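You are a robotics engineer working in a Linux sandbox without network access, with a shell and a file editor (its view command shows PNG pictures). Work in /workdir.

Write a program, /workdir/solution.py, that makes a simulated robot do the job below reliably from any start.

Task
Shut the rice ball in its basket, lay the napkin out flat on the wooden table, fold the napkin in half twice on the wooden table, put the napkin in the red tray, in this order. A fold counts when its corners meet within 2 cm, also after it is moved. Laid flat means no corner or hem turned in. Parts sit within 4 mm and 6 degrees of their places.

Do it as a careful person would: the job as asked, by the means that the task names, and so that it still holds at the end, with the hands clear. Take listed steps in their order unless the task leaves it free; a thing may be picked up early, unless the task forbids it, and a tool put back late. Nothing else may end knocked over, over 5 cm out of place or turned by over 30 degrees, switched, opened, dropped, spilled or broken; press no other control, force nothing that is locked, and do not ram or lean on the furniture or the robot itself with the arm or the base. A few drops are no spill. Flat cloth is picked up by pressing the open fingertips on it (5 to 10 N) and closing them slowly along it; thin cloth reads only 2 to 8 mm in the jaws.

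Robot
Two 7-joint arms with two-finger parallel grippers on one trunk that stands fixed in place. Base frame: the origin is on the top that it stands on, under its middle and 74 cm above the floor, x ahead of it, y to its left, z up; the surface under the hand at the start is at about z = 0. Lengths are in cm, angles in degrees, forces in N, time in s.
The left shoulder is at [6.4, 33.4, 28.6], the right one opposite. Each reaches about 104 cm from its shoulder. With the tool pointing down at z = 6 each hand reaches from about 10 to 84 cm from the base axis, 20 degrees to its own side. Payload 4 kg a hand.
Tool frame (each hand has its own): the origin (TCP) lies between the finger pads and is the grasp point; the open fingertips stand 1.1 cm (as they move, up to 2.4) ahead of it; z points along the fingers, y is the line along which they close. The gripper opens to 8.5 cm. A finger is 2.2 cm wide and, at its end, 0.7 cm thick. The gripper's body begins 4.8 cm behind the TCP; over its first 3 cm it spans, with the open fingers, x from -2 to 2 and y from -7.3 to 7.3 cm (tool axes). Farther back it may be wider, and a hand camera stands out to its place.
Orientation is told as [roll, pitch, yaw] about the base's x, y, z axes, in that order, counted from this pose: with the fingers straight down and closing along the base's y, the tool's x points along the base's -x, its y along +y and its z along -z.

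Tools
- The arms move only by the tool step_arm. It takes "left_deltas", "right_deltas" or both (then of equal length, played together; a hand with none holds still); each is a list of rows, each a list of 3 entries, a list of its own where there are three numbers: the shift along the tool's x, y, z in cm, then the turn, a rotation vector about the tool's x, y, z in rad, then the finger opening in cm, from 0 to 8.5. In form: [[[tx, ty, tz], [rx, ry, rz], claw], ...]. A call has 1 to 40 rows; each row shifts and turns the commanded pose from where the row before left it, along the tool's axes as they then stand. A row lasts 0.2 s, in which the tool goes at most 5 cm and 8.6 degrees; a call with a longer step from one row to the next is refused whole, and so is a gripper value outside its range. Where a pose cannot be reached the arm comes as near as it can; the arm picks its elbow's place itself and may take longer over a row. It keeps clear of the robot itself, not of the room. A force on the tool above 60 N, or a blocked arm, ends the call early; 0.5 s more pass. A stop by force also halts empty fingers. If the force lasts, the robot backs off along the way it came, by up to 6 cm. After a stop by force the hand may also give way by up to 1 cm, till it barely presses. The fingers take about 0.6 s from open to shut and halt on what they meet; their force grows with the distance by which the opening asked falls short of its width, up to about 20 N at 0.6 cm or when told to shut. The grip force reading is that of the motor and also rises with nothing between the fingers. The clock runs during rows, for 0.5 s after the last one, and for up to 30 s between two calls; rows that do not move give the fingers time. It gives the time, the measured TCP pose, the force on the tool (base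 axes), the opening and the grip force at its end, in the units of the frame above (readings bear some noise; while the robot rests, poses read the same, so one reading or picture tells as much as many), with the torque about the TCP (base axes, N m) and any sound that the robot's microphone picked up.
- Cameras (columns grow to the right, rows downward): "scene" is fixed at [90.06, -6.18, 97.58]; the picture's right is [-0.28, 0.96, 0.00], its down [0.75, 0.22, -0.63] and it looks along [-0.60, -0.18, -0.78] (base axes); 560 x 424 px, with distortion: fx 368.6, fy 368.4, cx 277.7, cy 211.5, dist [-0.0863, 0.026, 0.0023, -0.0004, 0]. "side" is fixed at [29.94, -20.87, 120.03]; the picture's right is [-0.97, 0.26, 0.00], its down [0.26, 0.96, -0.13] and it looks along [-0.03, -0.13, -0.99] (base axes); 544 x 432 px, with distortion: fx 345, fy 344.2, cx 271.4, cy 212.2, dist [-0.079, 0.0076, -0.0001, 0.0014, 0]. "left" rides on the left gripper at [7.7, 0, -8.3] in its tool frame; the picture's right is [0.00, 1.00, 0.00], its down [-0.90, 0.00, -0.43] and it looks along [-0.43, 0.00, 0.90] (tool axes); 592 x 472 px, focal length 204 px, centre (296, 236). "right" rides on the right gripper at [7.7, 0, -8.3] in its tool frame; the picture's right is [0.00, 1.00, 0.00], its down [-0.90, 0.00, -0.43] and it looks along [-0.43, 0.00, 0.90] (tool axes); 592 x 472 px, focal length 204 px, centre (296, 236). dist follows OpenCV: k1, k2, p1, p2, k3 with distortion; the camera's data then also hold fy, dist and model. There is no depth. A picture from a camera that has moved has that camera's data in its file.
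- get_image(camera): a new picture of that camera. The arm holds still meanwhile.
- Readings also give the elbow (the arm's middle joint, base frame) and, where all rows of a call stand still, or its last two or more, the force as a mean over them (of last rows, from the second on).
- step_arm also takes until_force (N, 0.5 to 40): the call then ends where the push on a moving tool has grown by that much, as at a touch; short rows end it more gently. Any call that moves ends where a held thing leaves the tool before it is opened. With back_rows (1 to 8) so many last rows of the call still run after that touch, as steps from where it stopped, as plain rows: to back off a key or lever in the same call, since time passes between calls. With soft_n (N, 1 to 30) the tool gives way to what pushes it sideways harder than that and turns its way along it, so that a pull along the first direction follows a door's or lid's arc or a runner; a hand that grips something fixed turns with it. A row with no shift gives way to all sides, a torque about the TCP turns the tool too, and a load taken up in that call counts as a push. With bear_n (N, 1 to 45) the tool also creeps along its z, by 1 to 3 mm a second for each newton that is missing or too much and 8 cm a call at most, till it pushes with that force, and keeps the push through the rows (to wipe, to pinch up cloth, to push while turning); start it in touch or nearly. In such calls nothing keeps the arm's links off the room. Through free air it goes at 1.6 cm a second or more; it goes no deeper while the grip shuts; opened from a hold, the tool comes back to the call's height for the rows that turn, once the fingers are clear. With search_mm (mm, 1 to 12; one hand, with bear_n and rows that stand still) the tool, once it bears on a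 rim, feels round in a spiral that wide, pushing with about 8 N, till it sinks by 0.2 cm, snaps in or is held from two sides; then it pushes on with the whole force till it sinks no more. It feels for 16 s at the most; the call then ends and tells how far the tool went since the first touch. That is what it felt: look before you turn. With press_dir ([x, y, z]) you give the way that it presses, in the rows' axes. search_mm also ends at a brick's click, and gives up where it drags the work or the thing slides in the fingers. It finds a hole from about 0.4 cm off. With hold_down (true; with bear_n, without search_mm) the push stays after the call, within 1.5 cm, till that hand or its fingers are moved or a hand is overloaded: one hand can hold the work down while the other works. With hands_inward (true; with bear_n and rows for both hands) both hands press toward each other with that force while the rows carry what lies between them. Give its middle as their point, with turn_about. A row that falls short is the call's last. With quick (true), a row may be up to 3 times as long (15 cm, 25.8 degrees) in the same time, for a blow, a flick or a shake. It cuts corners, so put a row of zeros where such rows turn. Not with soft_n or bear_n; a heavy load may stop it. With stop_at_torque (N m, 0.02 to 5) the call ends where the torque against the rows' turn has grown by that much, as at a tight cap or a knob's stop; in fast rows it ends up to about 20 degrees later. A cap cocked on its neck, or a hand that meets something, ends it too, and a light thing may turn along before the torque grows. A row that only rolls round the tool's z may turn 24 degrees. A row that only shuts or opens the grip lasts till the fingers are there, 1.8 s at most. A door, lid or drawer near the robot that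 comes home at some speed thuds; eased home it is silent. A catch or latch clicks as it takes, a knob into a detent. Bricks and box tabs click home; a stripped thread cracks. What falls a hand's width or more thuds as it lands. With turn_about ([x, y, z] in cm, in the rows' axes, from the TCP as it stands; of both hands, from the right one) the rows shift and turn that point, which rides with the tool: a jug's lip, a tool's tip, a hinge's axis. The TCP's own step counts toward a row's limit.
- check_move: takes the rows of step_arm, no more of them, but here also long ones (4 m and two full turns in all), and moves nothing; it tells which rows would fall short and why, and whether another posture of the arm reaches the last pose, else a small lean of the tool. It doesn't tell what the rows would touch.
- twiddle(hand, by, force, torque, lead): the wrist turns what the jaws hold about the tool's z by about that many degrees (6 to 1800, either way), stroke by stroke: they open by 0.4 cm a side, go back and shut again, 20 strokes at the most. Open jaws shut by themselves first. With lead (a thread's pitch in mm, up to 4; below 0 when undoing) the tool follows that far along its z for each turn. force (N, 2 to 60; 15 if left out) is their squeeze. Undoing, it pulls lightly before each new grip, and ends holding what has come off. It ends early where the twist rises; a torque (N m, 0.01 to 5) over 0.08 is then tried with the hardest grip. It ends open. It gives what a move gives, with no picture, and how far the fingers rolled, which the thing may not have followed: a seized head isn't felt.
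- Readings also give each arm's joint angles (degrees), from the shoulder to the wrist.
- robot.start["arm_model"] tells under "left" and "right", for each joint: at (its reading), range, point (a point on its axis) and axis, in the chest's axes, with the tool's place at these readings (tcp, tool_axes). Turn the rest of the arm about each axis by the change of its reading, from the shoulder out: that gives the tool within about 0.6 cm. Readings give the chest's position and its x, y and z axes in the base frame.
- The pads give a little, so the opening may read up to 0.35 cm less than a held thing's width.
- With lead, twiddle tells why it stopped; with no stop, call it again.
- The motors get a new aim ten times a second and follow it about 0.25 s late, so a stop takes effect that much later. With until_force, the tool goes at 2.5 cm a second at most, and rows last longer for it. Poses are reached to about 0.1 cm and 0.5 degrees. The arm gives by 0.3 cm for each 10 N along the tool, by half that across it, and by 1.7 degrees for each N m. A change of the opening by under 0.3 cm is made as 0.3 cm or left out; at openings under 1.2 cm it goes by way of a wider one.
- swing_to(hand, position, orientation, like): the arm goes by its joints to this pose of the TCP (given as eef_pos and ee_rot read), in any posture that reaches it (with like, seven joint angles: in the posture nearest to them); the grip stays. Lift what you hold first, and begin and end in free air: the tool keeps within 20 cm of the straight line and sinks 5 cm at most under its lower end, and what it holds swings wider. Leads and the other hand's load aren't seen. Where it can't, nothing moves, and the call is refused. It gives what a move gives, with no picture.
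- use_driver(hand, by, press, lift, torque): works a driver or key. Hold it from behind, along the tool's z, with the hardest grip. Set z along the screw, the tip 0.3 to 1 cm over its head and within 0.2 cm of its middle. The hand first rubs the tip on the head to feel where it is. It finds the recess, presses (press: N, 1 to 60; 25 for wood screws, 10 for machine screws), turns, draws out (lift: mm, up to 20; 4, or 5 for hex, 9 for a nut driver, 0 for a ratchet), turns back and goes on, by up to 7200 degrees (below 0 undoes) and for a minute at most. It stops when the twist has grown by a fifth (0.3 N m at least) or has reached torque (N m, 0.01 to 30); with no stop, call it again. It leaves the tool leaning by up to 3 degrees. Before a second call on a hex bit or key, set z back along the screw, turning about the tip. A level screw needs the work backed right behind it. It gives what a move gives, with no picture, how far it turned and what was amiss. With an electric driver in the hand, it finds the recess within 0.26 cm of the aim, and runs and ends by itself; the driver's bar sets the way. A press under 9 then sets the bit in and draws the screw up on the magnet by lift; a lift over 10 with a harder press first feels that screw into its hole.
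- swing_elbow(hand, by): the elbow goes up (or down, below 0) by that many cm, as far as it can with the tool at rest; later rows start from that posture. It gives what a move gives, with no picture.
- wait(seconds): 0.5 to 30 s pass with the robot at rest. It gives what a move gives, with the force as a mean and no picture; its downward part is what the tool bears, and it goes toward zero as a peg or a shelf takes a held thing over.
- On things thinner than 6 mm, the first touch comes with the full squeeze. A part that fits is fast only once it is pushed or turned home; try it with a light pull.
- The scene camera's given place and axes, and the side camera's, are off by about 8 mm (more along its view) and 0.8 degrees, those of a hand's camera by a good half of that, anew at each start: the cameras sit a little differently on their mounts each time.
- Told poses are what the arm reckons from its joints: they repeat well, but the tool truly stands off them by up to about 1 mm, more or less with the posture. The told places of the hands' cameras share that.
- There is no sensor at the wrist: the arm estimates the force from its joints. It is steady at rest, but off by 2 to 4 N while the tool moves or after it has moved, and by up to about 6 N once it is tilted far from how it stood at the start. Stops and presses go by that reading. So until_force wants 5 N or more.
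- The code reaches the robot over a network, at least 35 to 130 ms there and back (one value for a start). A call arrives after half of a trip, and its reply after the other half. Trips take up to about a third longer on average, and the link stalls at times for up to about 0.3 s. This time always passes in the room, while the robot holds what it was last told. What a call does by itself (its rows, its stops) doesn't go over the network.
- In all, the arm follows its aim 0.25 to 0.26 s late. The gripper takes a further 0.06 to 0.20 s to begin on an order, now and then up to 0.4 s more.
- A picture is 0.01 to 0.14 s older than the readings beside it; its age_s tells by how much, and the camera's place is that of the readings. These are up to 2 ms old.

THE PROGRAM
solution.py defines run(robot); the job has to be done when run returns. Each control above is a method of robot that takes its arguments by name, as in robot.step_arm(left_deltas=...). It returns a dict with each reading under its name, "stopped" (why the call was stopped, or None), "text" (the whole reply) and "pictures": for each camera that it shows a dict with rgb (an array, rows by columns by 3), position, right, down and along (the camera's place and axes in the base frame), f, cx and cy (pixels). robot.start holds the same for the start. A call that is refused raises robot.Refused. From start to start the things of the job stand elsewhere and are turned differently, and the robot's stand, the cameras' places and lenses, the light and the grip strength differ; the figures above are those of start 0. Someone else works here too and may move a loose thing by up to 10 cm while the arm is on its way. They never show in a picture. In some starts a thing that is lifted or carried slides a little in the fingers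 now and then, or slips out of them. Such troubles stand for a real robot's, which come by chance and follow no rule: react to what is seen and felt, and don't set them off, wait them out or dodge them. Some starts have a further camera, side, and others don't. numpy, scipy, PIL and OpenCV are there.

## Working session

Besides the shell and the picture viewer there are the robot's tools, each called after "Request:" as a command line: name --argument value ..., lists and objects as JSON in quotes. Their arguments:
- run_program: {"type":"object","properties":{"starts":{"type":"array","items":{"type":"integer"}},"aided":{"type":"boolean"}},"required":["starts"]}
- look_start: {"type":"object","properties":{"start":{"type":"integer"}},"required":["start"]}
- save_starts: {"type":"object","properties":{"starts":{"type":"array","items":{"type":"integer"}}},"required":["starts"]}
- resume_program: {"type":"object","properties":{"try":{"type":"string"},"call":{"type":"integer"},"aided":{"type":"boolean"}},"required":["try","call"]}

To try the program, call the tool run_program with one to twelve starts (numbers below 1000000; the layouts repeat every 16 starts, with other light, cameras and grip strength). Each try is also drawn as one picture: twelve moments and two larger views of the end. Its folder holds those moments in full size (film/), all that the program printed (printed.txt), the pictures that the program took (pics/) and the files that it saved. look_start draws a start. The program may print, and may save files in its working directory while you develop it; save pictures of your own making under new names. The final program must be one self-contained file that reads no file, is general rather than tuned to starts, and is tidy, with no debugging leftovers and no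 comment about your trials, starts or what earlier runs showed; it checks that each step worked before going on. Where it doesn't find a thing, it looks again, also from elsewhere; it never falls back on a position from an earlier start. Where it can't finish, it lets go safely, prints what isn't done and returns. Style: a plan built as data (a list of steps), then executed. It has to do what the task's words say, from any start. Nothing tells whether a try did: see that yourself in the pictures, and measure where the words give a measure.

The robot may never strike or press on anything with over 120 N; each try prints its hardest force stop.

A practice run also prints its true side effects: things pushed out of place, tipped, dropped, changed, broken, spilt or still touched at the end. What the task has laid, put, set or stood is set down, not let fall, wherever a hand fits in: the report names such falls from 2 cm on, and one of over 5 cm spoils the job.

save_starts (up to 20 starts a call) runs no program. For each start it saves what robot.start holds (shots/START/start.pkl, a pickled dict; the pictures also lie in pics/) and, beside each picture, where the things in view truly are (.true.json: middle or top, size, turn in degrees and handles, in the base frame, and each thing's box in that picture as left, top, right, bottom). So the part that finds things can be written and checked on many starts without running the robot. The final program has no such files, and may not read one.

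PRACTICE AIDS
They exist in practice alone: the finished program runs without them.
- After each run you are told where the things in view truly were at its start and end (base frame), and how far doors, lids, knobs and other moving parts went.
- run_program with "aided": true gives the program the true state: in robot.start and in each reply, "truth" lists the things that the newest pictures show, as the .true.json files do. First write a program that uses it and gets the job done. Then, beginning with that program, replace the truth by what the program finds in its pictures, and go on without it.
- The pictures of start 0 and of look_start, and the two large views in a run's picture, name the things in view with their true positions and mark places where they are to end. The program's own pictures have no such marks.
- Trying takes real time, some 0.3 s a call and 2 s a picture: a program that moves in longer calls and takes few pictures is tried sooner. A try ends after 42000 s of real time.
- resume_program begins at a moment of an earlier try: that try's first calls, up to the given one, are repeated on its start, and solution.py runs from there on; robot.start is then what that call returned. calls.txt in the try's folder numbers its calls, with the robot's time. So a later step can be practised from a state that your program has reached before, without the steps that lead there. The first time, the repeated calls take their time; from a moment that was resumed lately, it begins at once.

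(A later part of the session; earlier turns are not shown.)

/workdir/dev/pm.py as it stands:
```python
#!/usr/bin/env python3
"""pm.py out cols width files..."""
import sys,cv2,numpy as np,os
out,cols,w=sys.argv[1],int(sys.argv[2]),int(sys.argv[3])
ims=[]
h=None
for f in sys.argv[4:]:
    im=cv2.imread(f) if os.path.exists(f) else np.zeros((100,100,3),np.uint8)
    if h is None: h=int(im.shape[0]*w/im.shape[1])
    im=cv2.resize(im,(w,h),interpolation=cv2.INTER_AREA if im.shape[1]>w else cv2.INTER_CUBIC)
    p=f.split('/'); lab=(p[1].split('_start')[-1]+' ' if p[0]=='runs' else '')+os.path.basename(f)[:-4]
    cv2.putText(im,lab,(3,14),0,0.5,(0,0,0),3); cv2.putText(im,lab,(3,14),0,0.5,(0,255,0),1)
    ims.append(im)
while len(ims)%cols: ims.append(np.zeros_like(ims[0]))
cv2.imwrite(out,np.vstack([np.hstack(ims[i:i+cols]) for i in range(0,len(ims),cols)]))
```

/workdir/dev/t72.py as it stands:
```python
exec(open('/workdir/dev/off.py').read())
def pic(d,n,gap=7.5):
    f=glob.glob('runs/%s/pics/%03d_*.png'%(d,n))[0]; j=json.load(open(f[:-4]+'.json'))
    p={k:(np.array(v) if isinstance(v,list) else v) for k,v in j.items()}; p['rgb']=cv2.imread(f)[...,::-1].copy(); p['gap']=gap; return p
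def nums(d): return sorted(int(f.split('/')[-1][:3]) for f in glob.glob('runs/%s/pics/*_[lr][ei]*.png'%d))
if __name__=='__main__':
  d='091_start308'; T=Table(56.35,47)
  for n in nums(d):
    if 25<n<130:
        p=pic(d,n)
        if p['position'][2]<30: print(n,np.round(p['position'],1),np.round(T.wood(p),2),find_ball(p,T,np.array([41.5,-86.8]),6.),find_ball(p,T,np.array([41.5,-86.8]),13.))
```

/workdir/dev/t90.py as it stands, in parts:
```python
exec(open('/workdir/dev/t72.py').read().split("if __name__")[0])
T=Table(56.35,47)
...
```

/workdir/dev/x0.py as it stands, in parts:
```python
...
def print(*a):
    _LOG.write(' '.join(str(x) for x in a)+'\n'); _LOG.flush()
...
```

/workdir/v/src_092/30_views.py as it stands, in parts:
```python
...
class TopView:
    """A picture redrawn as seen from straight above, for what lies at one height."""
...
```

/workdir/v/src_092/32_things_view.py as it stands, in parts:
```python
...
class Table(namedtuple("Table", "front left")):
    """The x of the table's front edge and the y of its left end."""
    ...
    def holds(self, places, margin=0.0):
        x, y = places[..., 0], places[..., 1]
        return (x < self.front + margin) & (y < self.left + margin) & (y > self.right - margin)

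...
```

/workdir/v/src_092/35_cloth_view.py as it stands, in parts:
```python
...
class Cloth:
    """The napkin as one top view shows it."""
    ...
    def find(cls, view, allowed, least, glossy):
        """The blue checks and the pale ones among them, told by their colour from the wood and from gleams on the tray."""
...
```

Request:
run_program --starts '[348,349,350,351,364,365,366,367,370,372,376,379]'

```text
start 348: the program ran to its end; ended at 525 s after 274 calls; force stops 0; side effects: none; picture: runs/094_start348/film.png
truly, at the start (base frame, cm): rice basket middle [50.1, -47.3, 4.0], turned -20.0 degrees; sticky rice ball middle [38.7, -60.2, 2.9], turned 66.0 degrees; woven lid middle [41.2, -76.9, 3.6], turned 2.0 degrees; napkin middle [16.5, -79.9, 1.7], its own corners [[21.2, -77.9, 0.1], [23.5, -87.3, 1.8], [14.1, -89.0, 0.1], [4.7, -68.6, 0.4]], 31% lying open; wooden table top [16.5, -22.5, 0.0], turned -90.0 degrees; rice tray top [38.4, 3.4, 0.4], turned 89.0 degrees; red tray middle [38.4, 3.4, 1.0], turned 89.0 degrees; rice board middle [46.2, -66.9, 0.5], turned 96.0 degrees
truly, at the end (base frame, cm): rice basket middle [50.4, -47.3, 4.0], turned -20.0 degrees; sticky rice ball middle [51.0, -47.4, 5.6], turned 61.0 degrees; woven lid middle [50.4, -47.3, 7.6], turned 4.0 degrees; napkin middle [39.1, 2.7, 0.7], its own corners [[47.3, 10.9, 0.5], [47.5, 11.0, 0.6], [47.1, 11.8, 0.5], [47.1, 11.6, 1.0]], 26% lying open; wooden table top [16.5, -22.5, 0.0], turned -90.0 degrees; rice tray top [38.1, 3.2, 0.4], turned 89.0 degrees; red tray middle [38.1, 3.2, 1.0], turned 89.0 degrees; rice board middle [46.2, -66.9, 0.5], turned 96.0 degrees
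The job is done.

start 349: the program ran to its end; ended at 554 s after 285 calls; force stops 0; side effects: none; picture: runs/094_start349/film.png
truly, at the start (base frame, cm): rice basket middle [44.1, -49.5, 4.0], turned 44.0 degrees; sticky rice ball middle [35.6, -70.7, 2.2], turned 14.0 degrees; woven lid middle [48.5, -80.7, 3.7], turned -70.0 degrees; napkin middle [17.0, -73.2, 1.7], its own corners [[20.6, -71.5, 0.1], [27.1, -75.1, 1.2], [15.2, -84.8, 0.1], [4.3, -62.5, 0.1]], 33% lying open; wooden table top [16.5, -22.5, 0.0], turned -90.0 degrees; rice tray top [35.5, 1.9, 0.4], turned 101.0 degrees; red tray middle [35.5, 1.9, 1.0], turned 101.0 degrees; rice board middle [45.5, -70.0, 0.5], turned 90.0 degrees
truly, at the end (base frame, cm): rice basket middle [44.1, -49.5, 4.0], turned 44.0 degrees; sticky rice ball middle [44.2, -49.6, 5.6], turned 11.0 degrees; woven lid middle [44.1, -49.4, 7.6], turned -75.0 degrees; napkin middle [35.5, 1.9, 0.7], its own corners [[41.5, 12.5, 0.7], [41.9, 12.5, 0.6], [42.0, 11.9, 0.6], [41.8, 11.7, 0.5]], 26% lying open; wooden table top [16.5, -22.5, 0.0], turned -90.0 degrees; rice tray top [35.2, 2.0, 0.4], turned 100.0 degrees; red tray middle [35.2, 2.0, 1.0], turned 100.0 degrees; rice board middle [45.5, -69.9, 0.5], turned 90.0 degrees
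Not yet: lay the napkin out flat.
The job is done.

start 350: the program ran to its end; ended at 557 s after 287 calls; force stops 0; side effects: none; picture: runs/094_start350/film.png
truly, at the start (base frame, cm): rice basket middle [44.6, -47.0, 4.0], turned -78.0 degrees; sticky rice ball middle [39.0, -59.2, 2.2], turned 13.0 degrees; woven lid middle [41.6, -77.0, 3.8], turned -23.0 degrees; napkin middle [15.9, -76.6, 1.7], its own corners [[21.6, -75.3, 0.9], [22.4, -84.8, 1.0], [11.9, -87.3, 0.1], [10.2, -61.2, 0.1]], 34% lying open; wooden table top [16.5, -22.5, 0.0], turned -90.0 degrees; rice tray top [36.5, 2.0, 0.4], turned 79.0 degrees; red tray middle [36.5, 2.0, 1.0], turned 79.0 degrees; rice board middle [47.3, -70.3, 0.5], turned 86.0 degrees
truly, at the end (base frame, cm): rice basket middle [44.7, -47.1, 4.0], turned -78.0 degrees; sticky rice ball middle [44.8, -47.0, 5.6], turned 11.0 degrees; woven lid middle [44.8, -47.3, 7.6], turned -25.0 degrees; napkin middle [37.1, 2.6, 0.6], its own corners [[47.0, 8.0, 1.2], [46.9, 8.9, 1.4], [46.9, 8.6, 0.7], [47.2, 8.9, 0.5]], 26% lying open; wooden table top [16.5, -22.5, 0.0], turned -90.0 degrees; rice tray top [36.5, 2.2, 0.4], turned 79.0 degrees; red tray middle [36.5, 2.2, 1.0], turned 79.0 degrees; rice board middle [47.3, -70.3, 0.5], turned 86.0 degrees
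The job is done.

start 351: the program ran to its end; ended at 1175 s after 588 calls; force stops 0; side effects: none; picture: runs/094_start351/film.png
truly, at the start (base frame, cm): rice basket middle [50.4, -50.7, 4.0], turned 79.0 degrees; sticky rice ball middle [34.5, -63.5, 3.2], turned -32.0 degrees; woven lid middle [35.6, -81.6, 3.6], turned -128.0 degrees; napkin middle [12.5, -75.2, 1.7], its own corners [[17.6, -72.9, 0.1], [19.5, -83.6, 1.8], [6.5, -83.6, 0.1], [2.0, -63.6, 0.2]], 32% lying open; wooden table top [16.5, -22.5, 0.0], turned -90.0 degrees; rice tray top [38.1, 1.3, 0.4], turned 91.0 degrees; red tray middle [38.1, 1.3, 1.0], turned 91.0 degrees; rice board middle [41.0, -71.1, 0.5], turned 103.0 degrees
truly, at the end (base frame, cm): rice basket middle [50.5, -50.6, 4.0], turned 79.0 degrees; sticky rice ball middle [50.5, -50.7, 5.6], turned -34.0 degrees; woven lid middle [50.5, -50.7, 7.6], turned -130.0 degrees; napkin middle [38.1, 1.3, 0.7], its own corners [[46.4, 9.3, 1.4], [45.8, 10.1, 1.6], [46.6, 9.6, 1.2], [46.3, 10.0, 1.1]], 26% lying open; wooden table top [16.5, -22.5, 0.0], turned -90.0 degrees; rice tray top [37.8, 1.2, 0.4], turned 91.0 degrees; red tray middle [37.8, 1.2, 1.0], turned 91.0 degrees; rice board middle [41.0, -71.1, 0.5], turned 103.0 degrees
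Not yet: turn the napkin's open side to the front.
Not yet: lay the napkin out flat.
Not yet: lay the napkin out flat.
Not yet: lay the napkin out flat.
Not yet: lay the napkin out flat.
The job is done.

start 364: the program ran to its end; ended at 724 s after 358 calls; force stops 0; side effects: none; picture: runs/094_start364/film.png
truly, at the start (base frame, cm): rice basket middle [50.2, -47.3, 4.0], turned -20.0 degrees; sticky rice ball middle [38.7, -60.2, 2.9], turned 66.0 degrees; woven lid middle [41.2, -76.9, 3.6], turned 2.0 degrees; napkin middle [16.6, -79.9, 1.7], its own corners [[21.2, -77.9, 0.1], [23.6, -87.3, 1.8], [14.1, -89.0, 0.1], [4.7, -68.6, 0.4]], 31% lying open; wooden table top [16.5, -22.5, 0.0], turned -90.0 degrees; rice tray top [38.4, 3.4, 0.4], turned 89.0 degrees; red tray middle [38.4, 3.4, 1.0], turned 89.0 degrees; rice board middle [46.2, -66.9, 0.5], turned 96.0 degrees
truly, at the end (base frame, cm): rice basket middle [50.6, -47.3, 4.0], turned -17.0 degrees; sticky rice ball middle [51.3, -47.1, 5.6], turned 59.0 degrees; woven lid middle [50.7, -47.3, 7.6], turned 1.0 degrees; napkin middle [38.6, 3.1, 0.6], its own corners [[46.7, 11.1, 0.5], [47.0, 11.2, 0.5], [47.0, 11.9, 0.5], [46.7, 11.8, 0.7]], 25% lying open; wooden table top [16.5, -22.5, 0.0], turned -90.0 degrees; rice tray top [38.1, 3.2, 0.4], turned 90.0 degrees; red tray middle [38.1, 3.2, 1.0], turned 90.0 degrees; rice board middle [46.2, -66.9, 0.5], turned 96.0 degrees
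Not yet: lay the napkin out flat.
The job is done.

start 365: the program ran to its end; ended at 770 s after 394 calls; force stops 0; side effects: none; picture: runs/094_start365/film.png
truly, at the start (base frame, cm): rice basket middle [44.1, -49.5, 4.0], turned 44.0 degrees; sticky rice ball middle [35.6, -70.7, 2.2], turned 14.0 degrees; woven lid middle [48.5, -80.7, 3.7], turned -70.0 degrees; napkin middle [17.0, -73.2, 1.7], its own corners [[20.6, -71.5, 0.1], [27.1, -75.1, 1.2], [15.2, -84.8, 0.1], [4.3, -62.5, 0.1]], 33% lying open; wooden table top [16.5, -22.5, 0.0], turned -90.0 degrees; rice tray top [35.5, 1.9, 0.4], turned 100.0 degrees; rice board middle [45.5, -70.0, 0.5], turned 90.0 degrees; red tray middle [35.5, 1.9, 1.0], turned 100.0 degrees
truly, at the end (base frame, cm): rice basket middle [44.0, -49.5, 4.0], turned 44.0 degrees; sticky rice ball middle [44.2, -49.4, 5.6], turned 12.0 degrees; woven lid middle [44.1, -49.4, 7.6], turned -74.0 degrees; napkin middle [36.1, 1.8, 0.7], its own corners [[42.3, 11.9, 0.5], [42.3, 12.0, 1.0], [42.3, 12.3, 0.5], [42.4, 11.7, 0.5]], 26% lying open; wooden table top [16.5, -22.5, 0.0], turned -90.0 degrees; rice tray top [35.3, 1.8, 0.4], turned 101.0 degrees; red tray middle [35.3, 1.8, 1.0], turned 101.0 degrees; rice board middle [45.4, -69.9, 0.5], turned 90.0 degrees
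Not yet: lay the napkin out flat.
Not yet: lay the napkin out flat.
Not yet: lay the napkin out flat.
The job is done.

start 366: the program ran to its end; ended at 5736 s after 2787 calls; force stops 0; side effects: none; picture: runs/094_start366/film.png
truly, at the start (base frame, cm): rice basket middle [44.6, -47.0, 4.0], turned -78.0 degrees; sticky rice ball middle [39.0, -59.2, 2.2], turned 13.0 degrees; woven lid middle [41.7, -77.0, 3.8], turned -23.0 degrees; napkin middle [15.9, -76.6, 1.7], its own corners [[21.6, -75.3, 0.9], [22.4, -84.8, 1.0], [11.9, -87.3, 0.1], [10.2, -61.2, 0.1]], 34% lying open; wooden table top [16.5, -22.5, 0.0], turned -90.0 degrees; rice tray top [36.5, 2.0, 0.4], turned 79.0 degrees; red tray middle [36.5, 2.0, 1.0], turned 79.0 degrees; rice board middle [47.3, -70.3, 0.5], turned 86.0 degrees
truly, at the end (base frame, cm): rice basket middle [44.6, -47.0, 4.0], turned -78.0 degrees; sticky rice ball middle [44.6, -47.0, 5.6], turned 12.0 degrees; woven lid middle [44.7, -46.9, 7.6], turned 110.0 degrees; napkin middle [36.6, 2.1, 0.9], its own corners [[46.0, 9.6, 1.1], [46.6, 8.1, 1.9], [47.2, 8.2, 1.2], [45.8, 8.1, 0.9]], 25% lying open; wooden table top [16.5, -22.5, 0.0], turned -90.0 degrees; rice tray top [36.2, 1.9, 0.4], turned 79.0 degrees; red tray middle [36.2, 1.9, 1.0], turned 79.0 degrees; rice board middle [47.3, -70.3, 0.5], turned 86.0 degrees
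Not yet: put the lid on the basket.
Not yet: lay the napkin out flat.
Not yet: lay the napkin out flat.
Not yet: lay the napkin out flat.
Not yet: lay the napkin out flat.
Not yet: lay the napkin out flat.
Not yet: see that the corners that will go under lie flat.
Not yet: lay the napkin out flat.
Not yet: see that the corners that will go under lie flat.
Not yet: lay the napkin out flat.
Not yet: lay the napkin out flat.
Not yet: lay the napkin out flat.
Not yet: lay the napkin out flat.
Not yet: lay the napkin out flat.
Not yet: lay the napkin out flat.
Not yet: check both folds.
Not yet: lay the napkin out flat.
Not yet: lay the napkin out flat.
Not yet: see that the corners that will go under lie flat.
Not yet: see that the corners that will go under lie flat.
Not yet: see that the corners that will go under lie flat.
Not yet: see that the corners that will go under lie flat.
The job is done.

start 367: the program ran to its end; ended at 2648 s after 1283 calls; force stops 0; side effects: none; picture: runs/094_start367/film.png
truly, at the start (base frame, cm): rice basket middle [50.4, -50.7, 4.0], turned 79.0 degrees; sticky rice ball middle [34.5, -63.5, 3.2], turned -32.0 degrees; woven lid middle [35.6, -81.6, 3.6], turned -128.0 degrees; napkin middle [12.5, -75.2, 1.7], its own corners [[17.6, -72.9, 0.1], [19.6, -83.6, 1.8], [6.5, -83.6, 0.1], [2.1, -63.6, 0.2]], 32% lying open; wooden table top [16.5, -22.5, 0.0], turned -90.0 degrees; rice tray top [38.1, 1.3, 0.4], turned 91.0 degrees; red tray middle [38.1, 1.3, 1.0], turned 91.0 degrees; rice board middle [41.1, -71.1, 0.5], turned 103.0 degrees
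truly, at the end (base frame, cm): rice basket middle [50.4, -50.7, 4.0], turned 79.0 degrees; sticky rice ball middle [50.5, -50.7, 5.6], turned -32.0 degrees; woven lid middle [50.3, -50.7, 7.6], turned -129.0 degrees; napkin middle [37.9, 0.8, 1.0], its own corners [[46.0, 10.3, 0.8], [45.8, 10.0, 0.7], [43.8, -2.9, 0.5], [45.8, 9.5, 1.0]], 26% lying open; wooden table top [16.5, -22.5, 0.0], turned -90.0 degrees; rice tray top [37.7, 1.4, 0.4], turned 91.0 degrees; red tray middle [37.7, 1.4, 1.0], turned 91.0 degrees; rice board middle [41.0, -71.1, 0.5], turned 103.0 degrees
Not yet: lay the napkin out flat.
Not yet: lay the napkin out flat.
Not yet: fold the napkin in half.
Not yet: lay the napkin out flat.
Not yet: lay the napkin out flat.
Not yet: lay the napkin out flat.
Not yet: see that the corners that will go under lie flat.
Not yet: see that the corners that will go under lie flat.
Not yet: check both folds.
Not yet: lay the napkin out flat.
Not yet: lay the napkin out flat.
Not yet: lay the napkin out flat.
The job is done.

start 370: the program ran to its end; ended at 596 s after 310 calls; force stops 0; side effects: none; picture: runs/094_start370/film.png
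truly, at the start (base frame, cm): rice basket middle [43.6, -55.7, 4.0], turned 107.0 degrees; sticky rice ball middle [36.9, -66.2, 2.2], turned 1.0 degrees; woven lid middle [37.5, -85.1, 3.6], turned 150.0 degrees; napkin middle [15.5, -86.2, 1.7], its own corners [[20.6, -82.9, 0.1], [25.5, -90.4, 0.8], [16.0, -95.5, 0.1], [3.2, -81.4, 0.1]], 33% lying open; wooden table top [16.5, -27.5, 0.0], turned -90.0 degrees; rice tray top [37.8, -6.6, 0.4], turned 113.0 degrees; red tray middle [37.8, -6.6, 1.0], turned 113.0 degrees
truly, at the end (base frame, cm): rice basket middle [43.7, -55.7, 4.0], turned 107.0 degrees; sticky rice ball middle [43.8, -55.7, 5.6], turned 0.0 degrees; woven lid middle [43.7, -55.7, 7.6], turned 150.0 degrees; napkin middle [38.1, -6.1, 0.7], its own corners [[42.8, 4.2, 0.8], [42.0, 5.5, 0.7], [41.9, 5.3, 0.8], [42.3, 4.6, 0.5]], 26% lying open; wooden table top [16.5, -27.5, 0.0], turned -90.0 degrees; rice tray top [37.5, -6.5, 0.4], turned 113.0 degrees; red tray middle [37.5, -6.5, 1.0], turned 113.0 degrees
The job is done.

start 372: the program ran to its end; ended at 680 s after 345 calls; force stops 0; side effects: none; picture: runs/094_start372/film.png
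truly, at the start (base frame, cm): rice basket middle [45.1, -48.1, 4.0], turned -150.0 degrees; sticky rice ball middle [50.7, -67.6, 3.2], turned 161.0 degrees; woven lid middle [36.2, -75.2, 3.6], turned -65.0 degrees; napkin middle [14.9, -74.9, 1.8], its own corners [[19.9, -73.4, 0.1], [23.1, -81.4, 1.1], [11.8, -81.0, 0.1], [7.8, -62.1, 0.1]], 28% lying open; wooden table top [16.5, -22.5, 0.0], turned -90.0 degrees; rice tray top [36.0, -0.3, 0.4], turned 78.0 degrees; red tray middle [36.0, -0.3, 1.0], turned 78.0 degrees; rice board middle [46.0, -71.7, 0.5], turned 74.0 degrees
truly, at the end (base frame, cm): rice basket middle [44.6, -48.6, 4.0], turned -149.0 degrees; sticky rice ball middle [44.5, -48.7, 5.6], turned 160.0 degrees; woven lid middle [44.5, -48.5, 7.6], turned -79.0 degrees; napkin middle [36.1, 0.6, 0.6], its own corners [[46.1, 7.1, 0.5], [46.3, 7.3, 0.5], [46.5, 6.8, 0.8], [45.6, 6.7, 1.2]], 26% lying open; wooden table top [16.5, -22.5, 0.0], turned -90.0 degrees; rice tray top [35.8, 0.0, 0.4], turned 79.0 degrees; red tray middle [35.8, 0.0, 1.0], turned 79.0 degrees; rice board middle [46.0, -71.7, 0.5], turned 74.0 degrees
Not yet: put the lid on the basket.
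Not yet: put the lid on the basket.
Not yet: lay the napkin out flat.
The job is done.

start 376: the program ran to its end; ended at 7937 s after 3749 calls; force stops 0; side effects: none; picture: runs/094_start376/film.png
truly, at the start (base frame, cm): rice basket middle [43.1, -49.0, 4.0], turned 123.0 degrees; sticky rice ball middle [48.7, -63.7, 3.2], turned 20.0 degrees; woven lid middle [40.3, -83.8, 3.6], turned 51.0 degrees; napkin middle [21.2, -77.9, 1.6], its own corners [[25.7, -77.8, 0.1], [26.8, -87.9, 1.8], [17.1, -89.8, 0.1], [12.7, -62.8, 0.3]], 36% lying open; wooden table top [16.5, -22.5, 0.0], turned -90.0 degrees; rice tray top [35.8, 3.8, 0.4], turned 58.0 degrees; red tray middle [35.8, 3.8, 1.0], turned 58.0 degrees; rice board middle [43.4, -70.3, 0.5], turned 82.0 degrees
truly, at the end (base frame, cm): rice basket middle [43.1, -49.0, 4.0], turned 123.0 degrees; sticky rice ball middle [43.0, -48.9, 5.6], turned 16.0 degrees; woven lid middle [43.2, -49.1, 7.6], turned 50.0 degrees; napkin middle [36.7, 3.9, 0.8], its own corners [[47.7, 6.1, 0.5], [48.2, 7.7, 1.3], [48.0, 7.0, 1.6], [46.3, 6.5, 0.6]], 26% lying open; wooden table top [16.5, -22.5, 0.0], turned -90.0 degrees; rice tray top [35.7, 3.9, 0.4], turned 58.0 degrees; red tray middle [35.7, 3.9, 1.0], turned 58.0 degrees; rice board middle [43.4, -70.4, 0.5], turned 82.0 degrees
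Not yet: lay the napkin out flat.
Not yet: lay the napkin out flat.
Not yet: lay the napkin out flat.
Not yet: slide the napkin's end over the table's edge.
Not yet: lay the napkin out flat.
Not yet: lay the napkin out flat.
Not yet: lay the napkin out flat.
Not yet: lay the napkin out flat.
Not yet: lay the napkin out flat.
Not yet: lay the napkin out flat.
Not yet: lay the napkin out flat.
Not yet: lay the napkin out flat.
Not yet: lay the napkin out flat.
Not yet: lay the napkin out flat.
Not yet: lay the napkin out flat.
Not yet: lay the napkin out flat.
Not yet: lay the napkin out flat.
Not yet: lay the napkin out flat.
Not yet: lay the napkin out flat.
Not yet: lay the napkin out flat.
Not yet: lay the napkin out flat.
Not yet: lay the napkin out flat.
Not yet: lay the napkin out flat.
Not yet: lay the napkin out flat.
Not yet: lay the napkin out flat.
Not yet: lay the napkin out flat.
Not yet: lay the napkin out flat.
Not yet: lay the napkin out flat.
Not yet: lay the napkin out flat.
Not yet: lay the napkin out flat.
Not yet: lay the napkin out flat.
Not yet: lay the napkin out flat.
Not yet: lay the napkin out flat.
Not yet: lay the napkin out flat.
Not yet: lay the napkin out flat.
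Not yet: lay the napkin out flat.
Not yet: lay the napkin out flat.
Not yet: check both folds.
Not yet: see that the corners that will go under lie flat.
Not yet: check both folds.
Not yet: lay the napkin out flat.
Not yet: lay the napkin out flat.
Not yet: lay the napkin out flat.
Not yet: lay the napkin out flat.
Not yet: lay the napkin out flat.
Not yet: lay the napkin out flat.
Not yet: see that the corners that will go under lie flat.
Not yet: lay the napkin out flat.
Not yet: lay the napkin out flat.
Not yet: turn the napkin's open side to the front.
Not yet: lay the napkin out flat.
Not yet: lay the napkin out flat.
Not yet: check both folds.
Not yet: lay the napkin out flat.
Not yet: lay the napkin out flat.
Not yet: lay the napkin out flat.
The job is done.

start 379: the program ran to its end; ended at 799 s after 389 calls; force stops 0; side effects: none; picture: runs/094_start379/film.png
truly, at the start (base frame, cm): rice basket middle [43.1, -51.7, 4.0], turned 162.0 degrees; sticky rice ball middle [46.4, -71.5, 2.2], turned 29.0 degrees; woven lid middle [33.0, -87.1, 3.6], turned -70.0 degrees; napkin middle [10.0, -80.6, 1.8], its own corners [[14.1, -78.3, 0.1], [18.7, -86.1, 0.8], [10.5, -91.1, 0.1], [-2.4, -70.8, 0.1]], 28% lying open; wooden table top [11.5, -27.5, 0.0], turned -90.0 degrees; rice tray top [31.5, -5.9, 0.4], turned 81.0 degrees; red tray middle [31.5, -5.9, 1.0], turned 81.0 degrees
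truly, at the end (base frame, cm): rice basket middle [43.1, -51.6, 4.0], turned 162.0 degrees; sticky rice ball middle [43.2, -51.7, 5.6], turned 33.0 degrees; woven lid middle [43.1, -51.5, 7.6], turned -72.0 degrees; napkin middle [32.8, -5.9, 0.7], its own corners [[41.9, 0.5, 0.5], [42.3, 1.1, 0.6], [42.0, 2.1, 0.5], [41.8, 2.1, 0.8]], 26% lying open; wooden table top [11.5, -27.5, 0.0], turned -90.0 degrees; rice tray top [31.2, -5.6, 0.4], turned 81.0 degrees; red tray middle [31.2, -5.6, 1.0], turned 81.0 degrees
The job is done.
```

```bash
cd /workdir
cat > dev/t91.py <<'E'
"""all downward napkin views of an unaided try: t91.py run_start from to [minheight]"""
exec(open('/workdir/dev/t72.py').read().split("if __name__")[0])
from multiprocessing import Pool
d=sys.argv[1]; a,b=int(sys.argv[2]),int(sys.argv[3]); hmin=float(sys.argv[4]) if len(sys.argv)>4 else 29.5
T=Table(56.35,47)
def work(n):
    p=pic(d,n,2.0)
    if p['position'][2]<hmin or not glob.glob('runs/%s/pics/%03d_right.png'%(d,n)): return None
    view=TopView(p,p['position'][:2],26.,.1); al=T.holds(view.grid,-.1)&(view.grid[...,1]<14.3)&(np.linalg.norm(view.grid-(6.4,-33.4),axis=-1)>7)
    c=Cloth.find(view,al,60.,~al)
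    cv2.imwrite('v/chk/%s_%04d.png'%(d[-3:],n),np.clip(view.rgb,0,255).astype(np.uint8)[...,::-1])
    return '%d:h%.0f:a%.2f'%(n,p['position'][2],c.area/1225 if c else 0)
if __name__=='__main__':
    ns=sorted(int(f.split('/')[-1].split('_')[0]) for f in glob.glob('runs/%s/pics/*_right.png'%d))
    print(' '.join(r for r in Pool(4).map(work,[n for n in ns if a<=n<=b]) if r))
E
python3 dev/t91.py 094_start367 1050 1283
```

```text
1051:h32:a0.57 1062:h32:a0.50 1079:h30:a0.30 1092:h46:a0.29 1113:h46:a0.19 1135:h46:a0.21 1160:h38:a0.30 1174:h46:a0.80 1192:h46:a1.01 1200:h46:a1.06 1234:h32:a0.56 1255:h32:a0.56 1263:h32:a0.51 1280:h30:a0.30
```

```bash
cd /workdir && ls runs/094_start367/pics/*.png | sed 's#.*/##' | sort -n | tail -42 | tr '\n' ' '; python3 dev/t91.py 094_start367 1190 1500 10; python3 dev/pm.py v/m.png 4 480 v/chk/367_{1200,1234,1255,1263,1280}.png $(ls runs/094_start367/pics/12[3-5]*_right.png | head -7)
```

```text
1135_right.png 1146_left.png 1148_left.png 1160_right.png 1162_right.png 1174_right.png 1179_left.png 1180_right.png 1192_right.png 1200_right.png 1202_right.png 1204_right.png 1208_right.png 1210_right.png 1216_left.png 1217_right.png 1223_left.png 1224_right.png 1234_right.png 1236_right.png 1238_right.png 1253_right.png 1255_right.png 1263_right.png 1274_left.png 1275_right.png 1280_right.png 1282_right.png 1284_right.png 1291_right.png 1293_right.png 1295_right.png 1297_right.png 1304_right.png 1308_left.png 1318_left.png 1320_right.png 1340_right.png 1342_right.png 1344_right.png 1347_left.png 1357_left.png 1192:h46:a1.01 1200:h46:a1.06 1202:h29:a0.55 1204:h18:a0.63 1208:h29:a0.51 1210:h18:a0.59 1217:h13:a0.15 1224:h11:a0.00 1234:h32:a0.56 1236:h22:a0.34 1238:h22:a0.39 1253:h22:a0.39 1255:h32:a0.56 1263:h32:a0.51 1280:h30:a0.30 1282:h18:a0.30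 1284:h18:a0.28 1291:h30:a0.30 1293:h18:a0.19 1295:h18:a0.07 1297:h32:a0.30 1304:h32:a0.25 1320:h32:a0.35 1340:h30:a0.32 1342:h18:a0.23 1344:h18:a0.07
```

View /workdir/v/m.png

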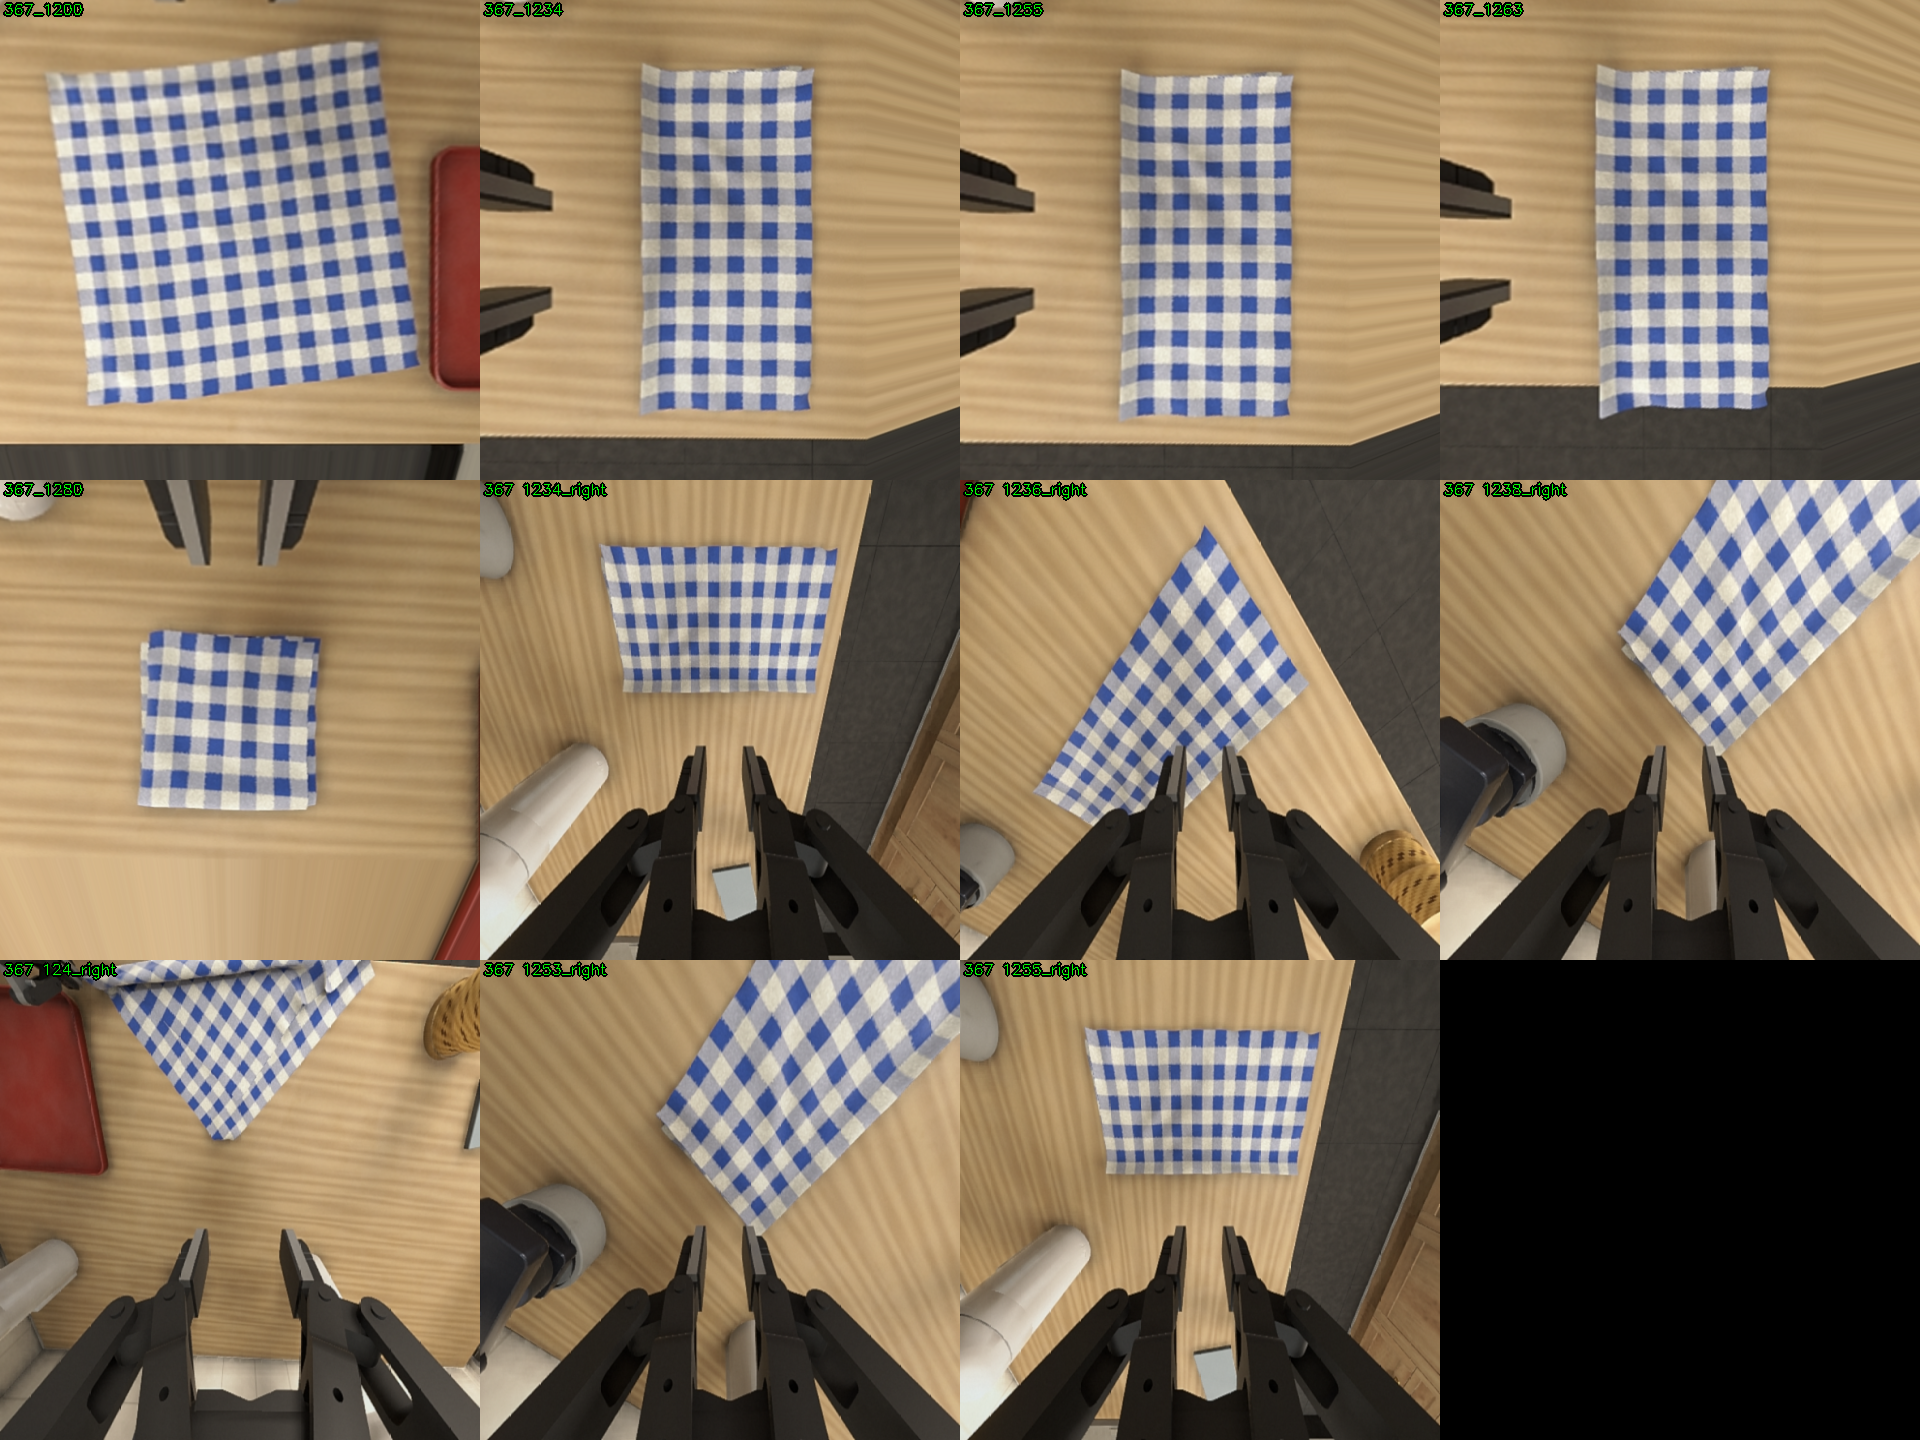

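```bash
cd /workdir && d=runs/094_start367/pics; python3 - <<'E'
import cv2
d='runs/094_start367/pics/'
for n in ('1274_left','1282_right','1284_right','1291_right','1293_right','1295_right','1304_right','1320_right','1340_right','1342_right','1344_right','1357_left'):
    im=cv2.imread(d+n+'.png')
    cv2.imwrite('v/chk/c%s.png'%n,cv2.resize(im[10:260,140:460] if n!='1274_left' else im,(640,500),interpolation=cv2.INTER_CUBIC))
E
python3 dev/pm.py v/m.png 4 480 v/chk/c1*.png; tail -62 runs/094_start367/calls.txt | head -45 | tr '\n' ';'
```

```text
1220 2509.1 s step_arm;1221 2509.2 s get_image;1222 2512.8 s step_arm;1223 2514.0 s step_arm;1224 2515.7 s step_arm;1225 2517.5 s step_arm;1226 2518.9 s step_arm;1227 2522.4 s step_arm;1228 2522.5 s get_image;1229 2525.3 s swing_to;1230 2526.1 s step_arm;1231 2527.4 s step_arm;1232 2527.5 s get_image;1233 2529.7 s step_arm;1234 2531.4 s step_arm;1235 2532.8 s step_arm;1236 2536.2 s step_arm;1237 2537.3 s step_arm;1238 2539.0 s step_arm;1239 2540.0 s step_arm;1240 2542.3 s swing_to;1241 2543.1 s step_arm;1242 2543.2 s get_image;1243 2545.8 s step_arm;1244 2545.8 s get_image;1245 2556.8 s swing_to;1246 2558.1 s step_arm;1247 2565.2 s swing_to;1248 2566.5 s step_arm;1249 2568.2 s swing_to;1250 2569.8 s swing_to;1251 2576.8 s step_arm;1252 2578.6 s step_arm;1253 2589.3 s step_arm;1254 2595.9 s step_arm;1255 2597.4 s wait;1256 2602.6 s step_arm;1257 2603.7 s step_arm;1258 2607.7 s step_arm;1259 2612.1 s swing_to;1260 2612.9 s step_arm;1261 2616.8 s swing_to;1262 2617.7 s step_arm;1263 2617.7 s get_image;1264 2620.2 s step_arm;
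```

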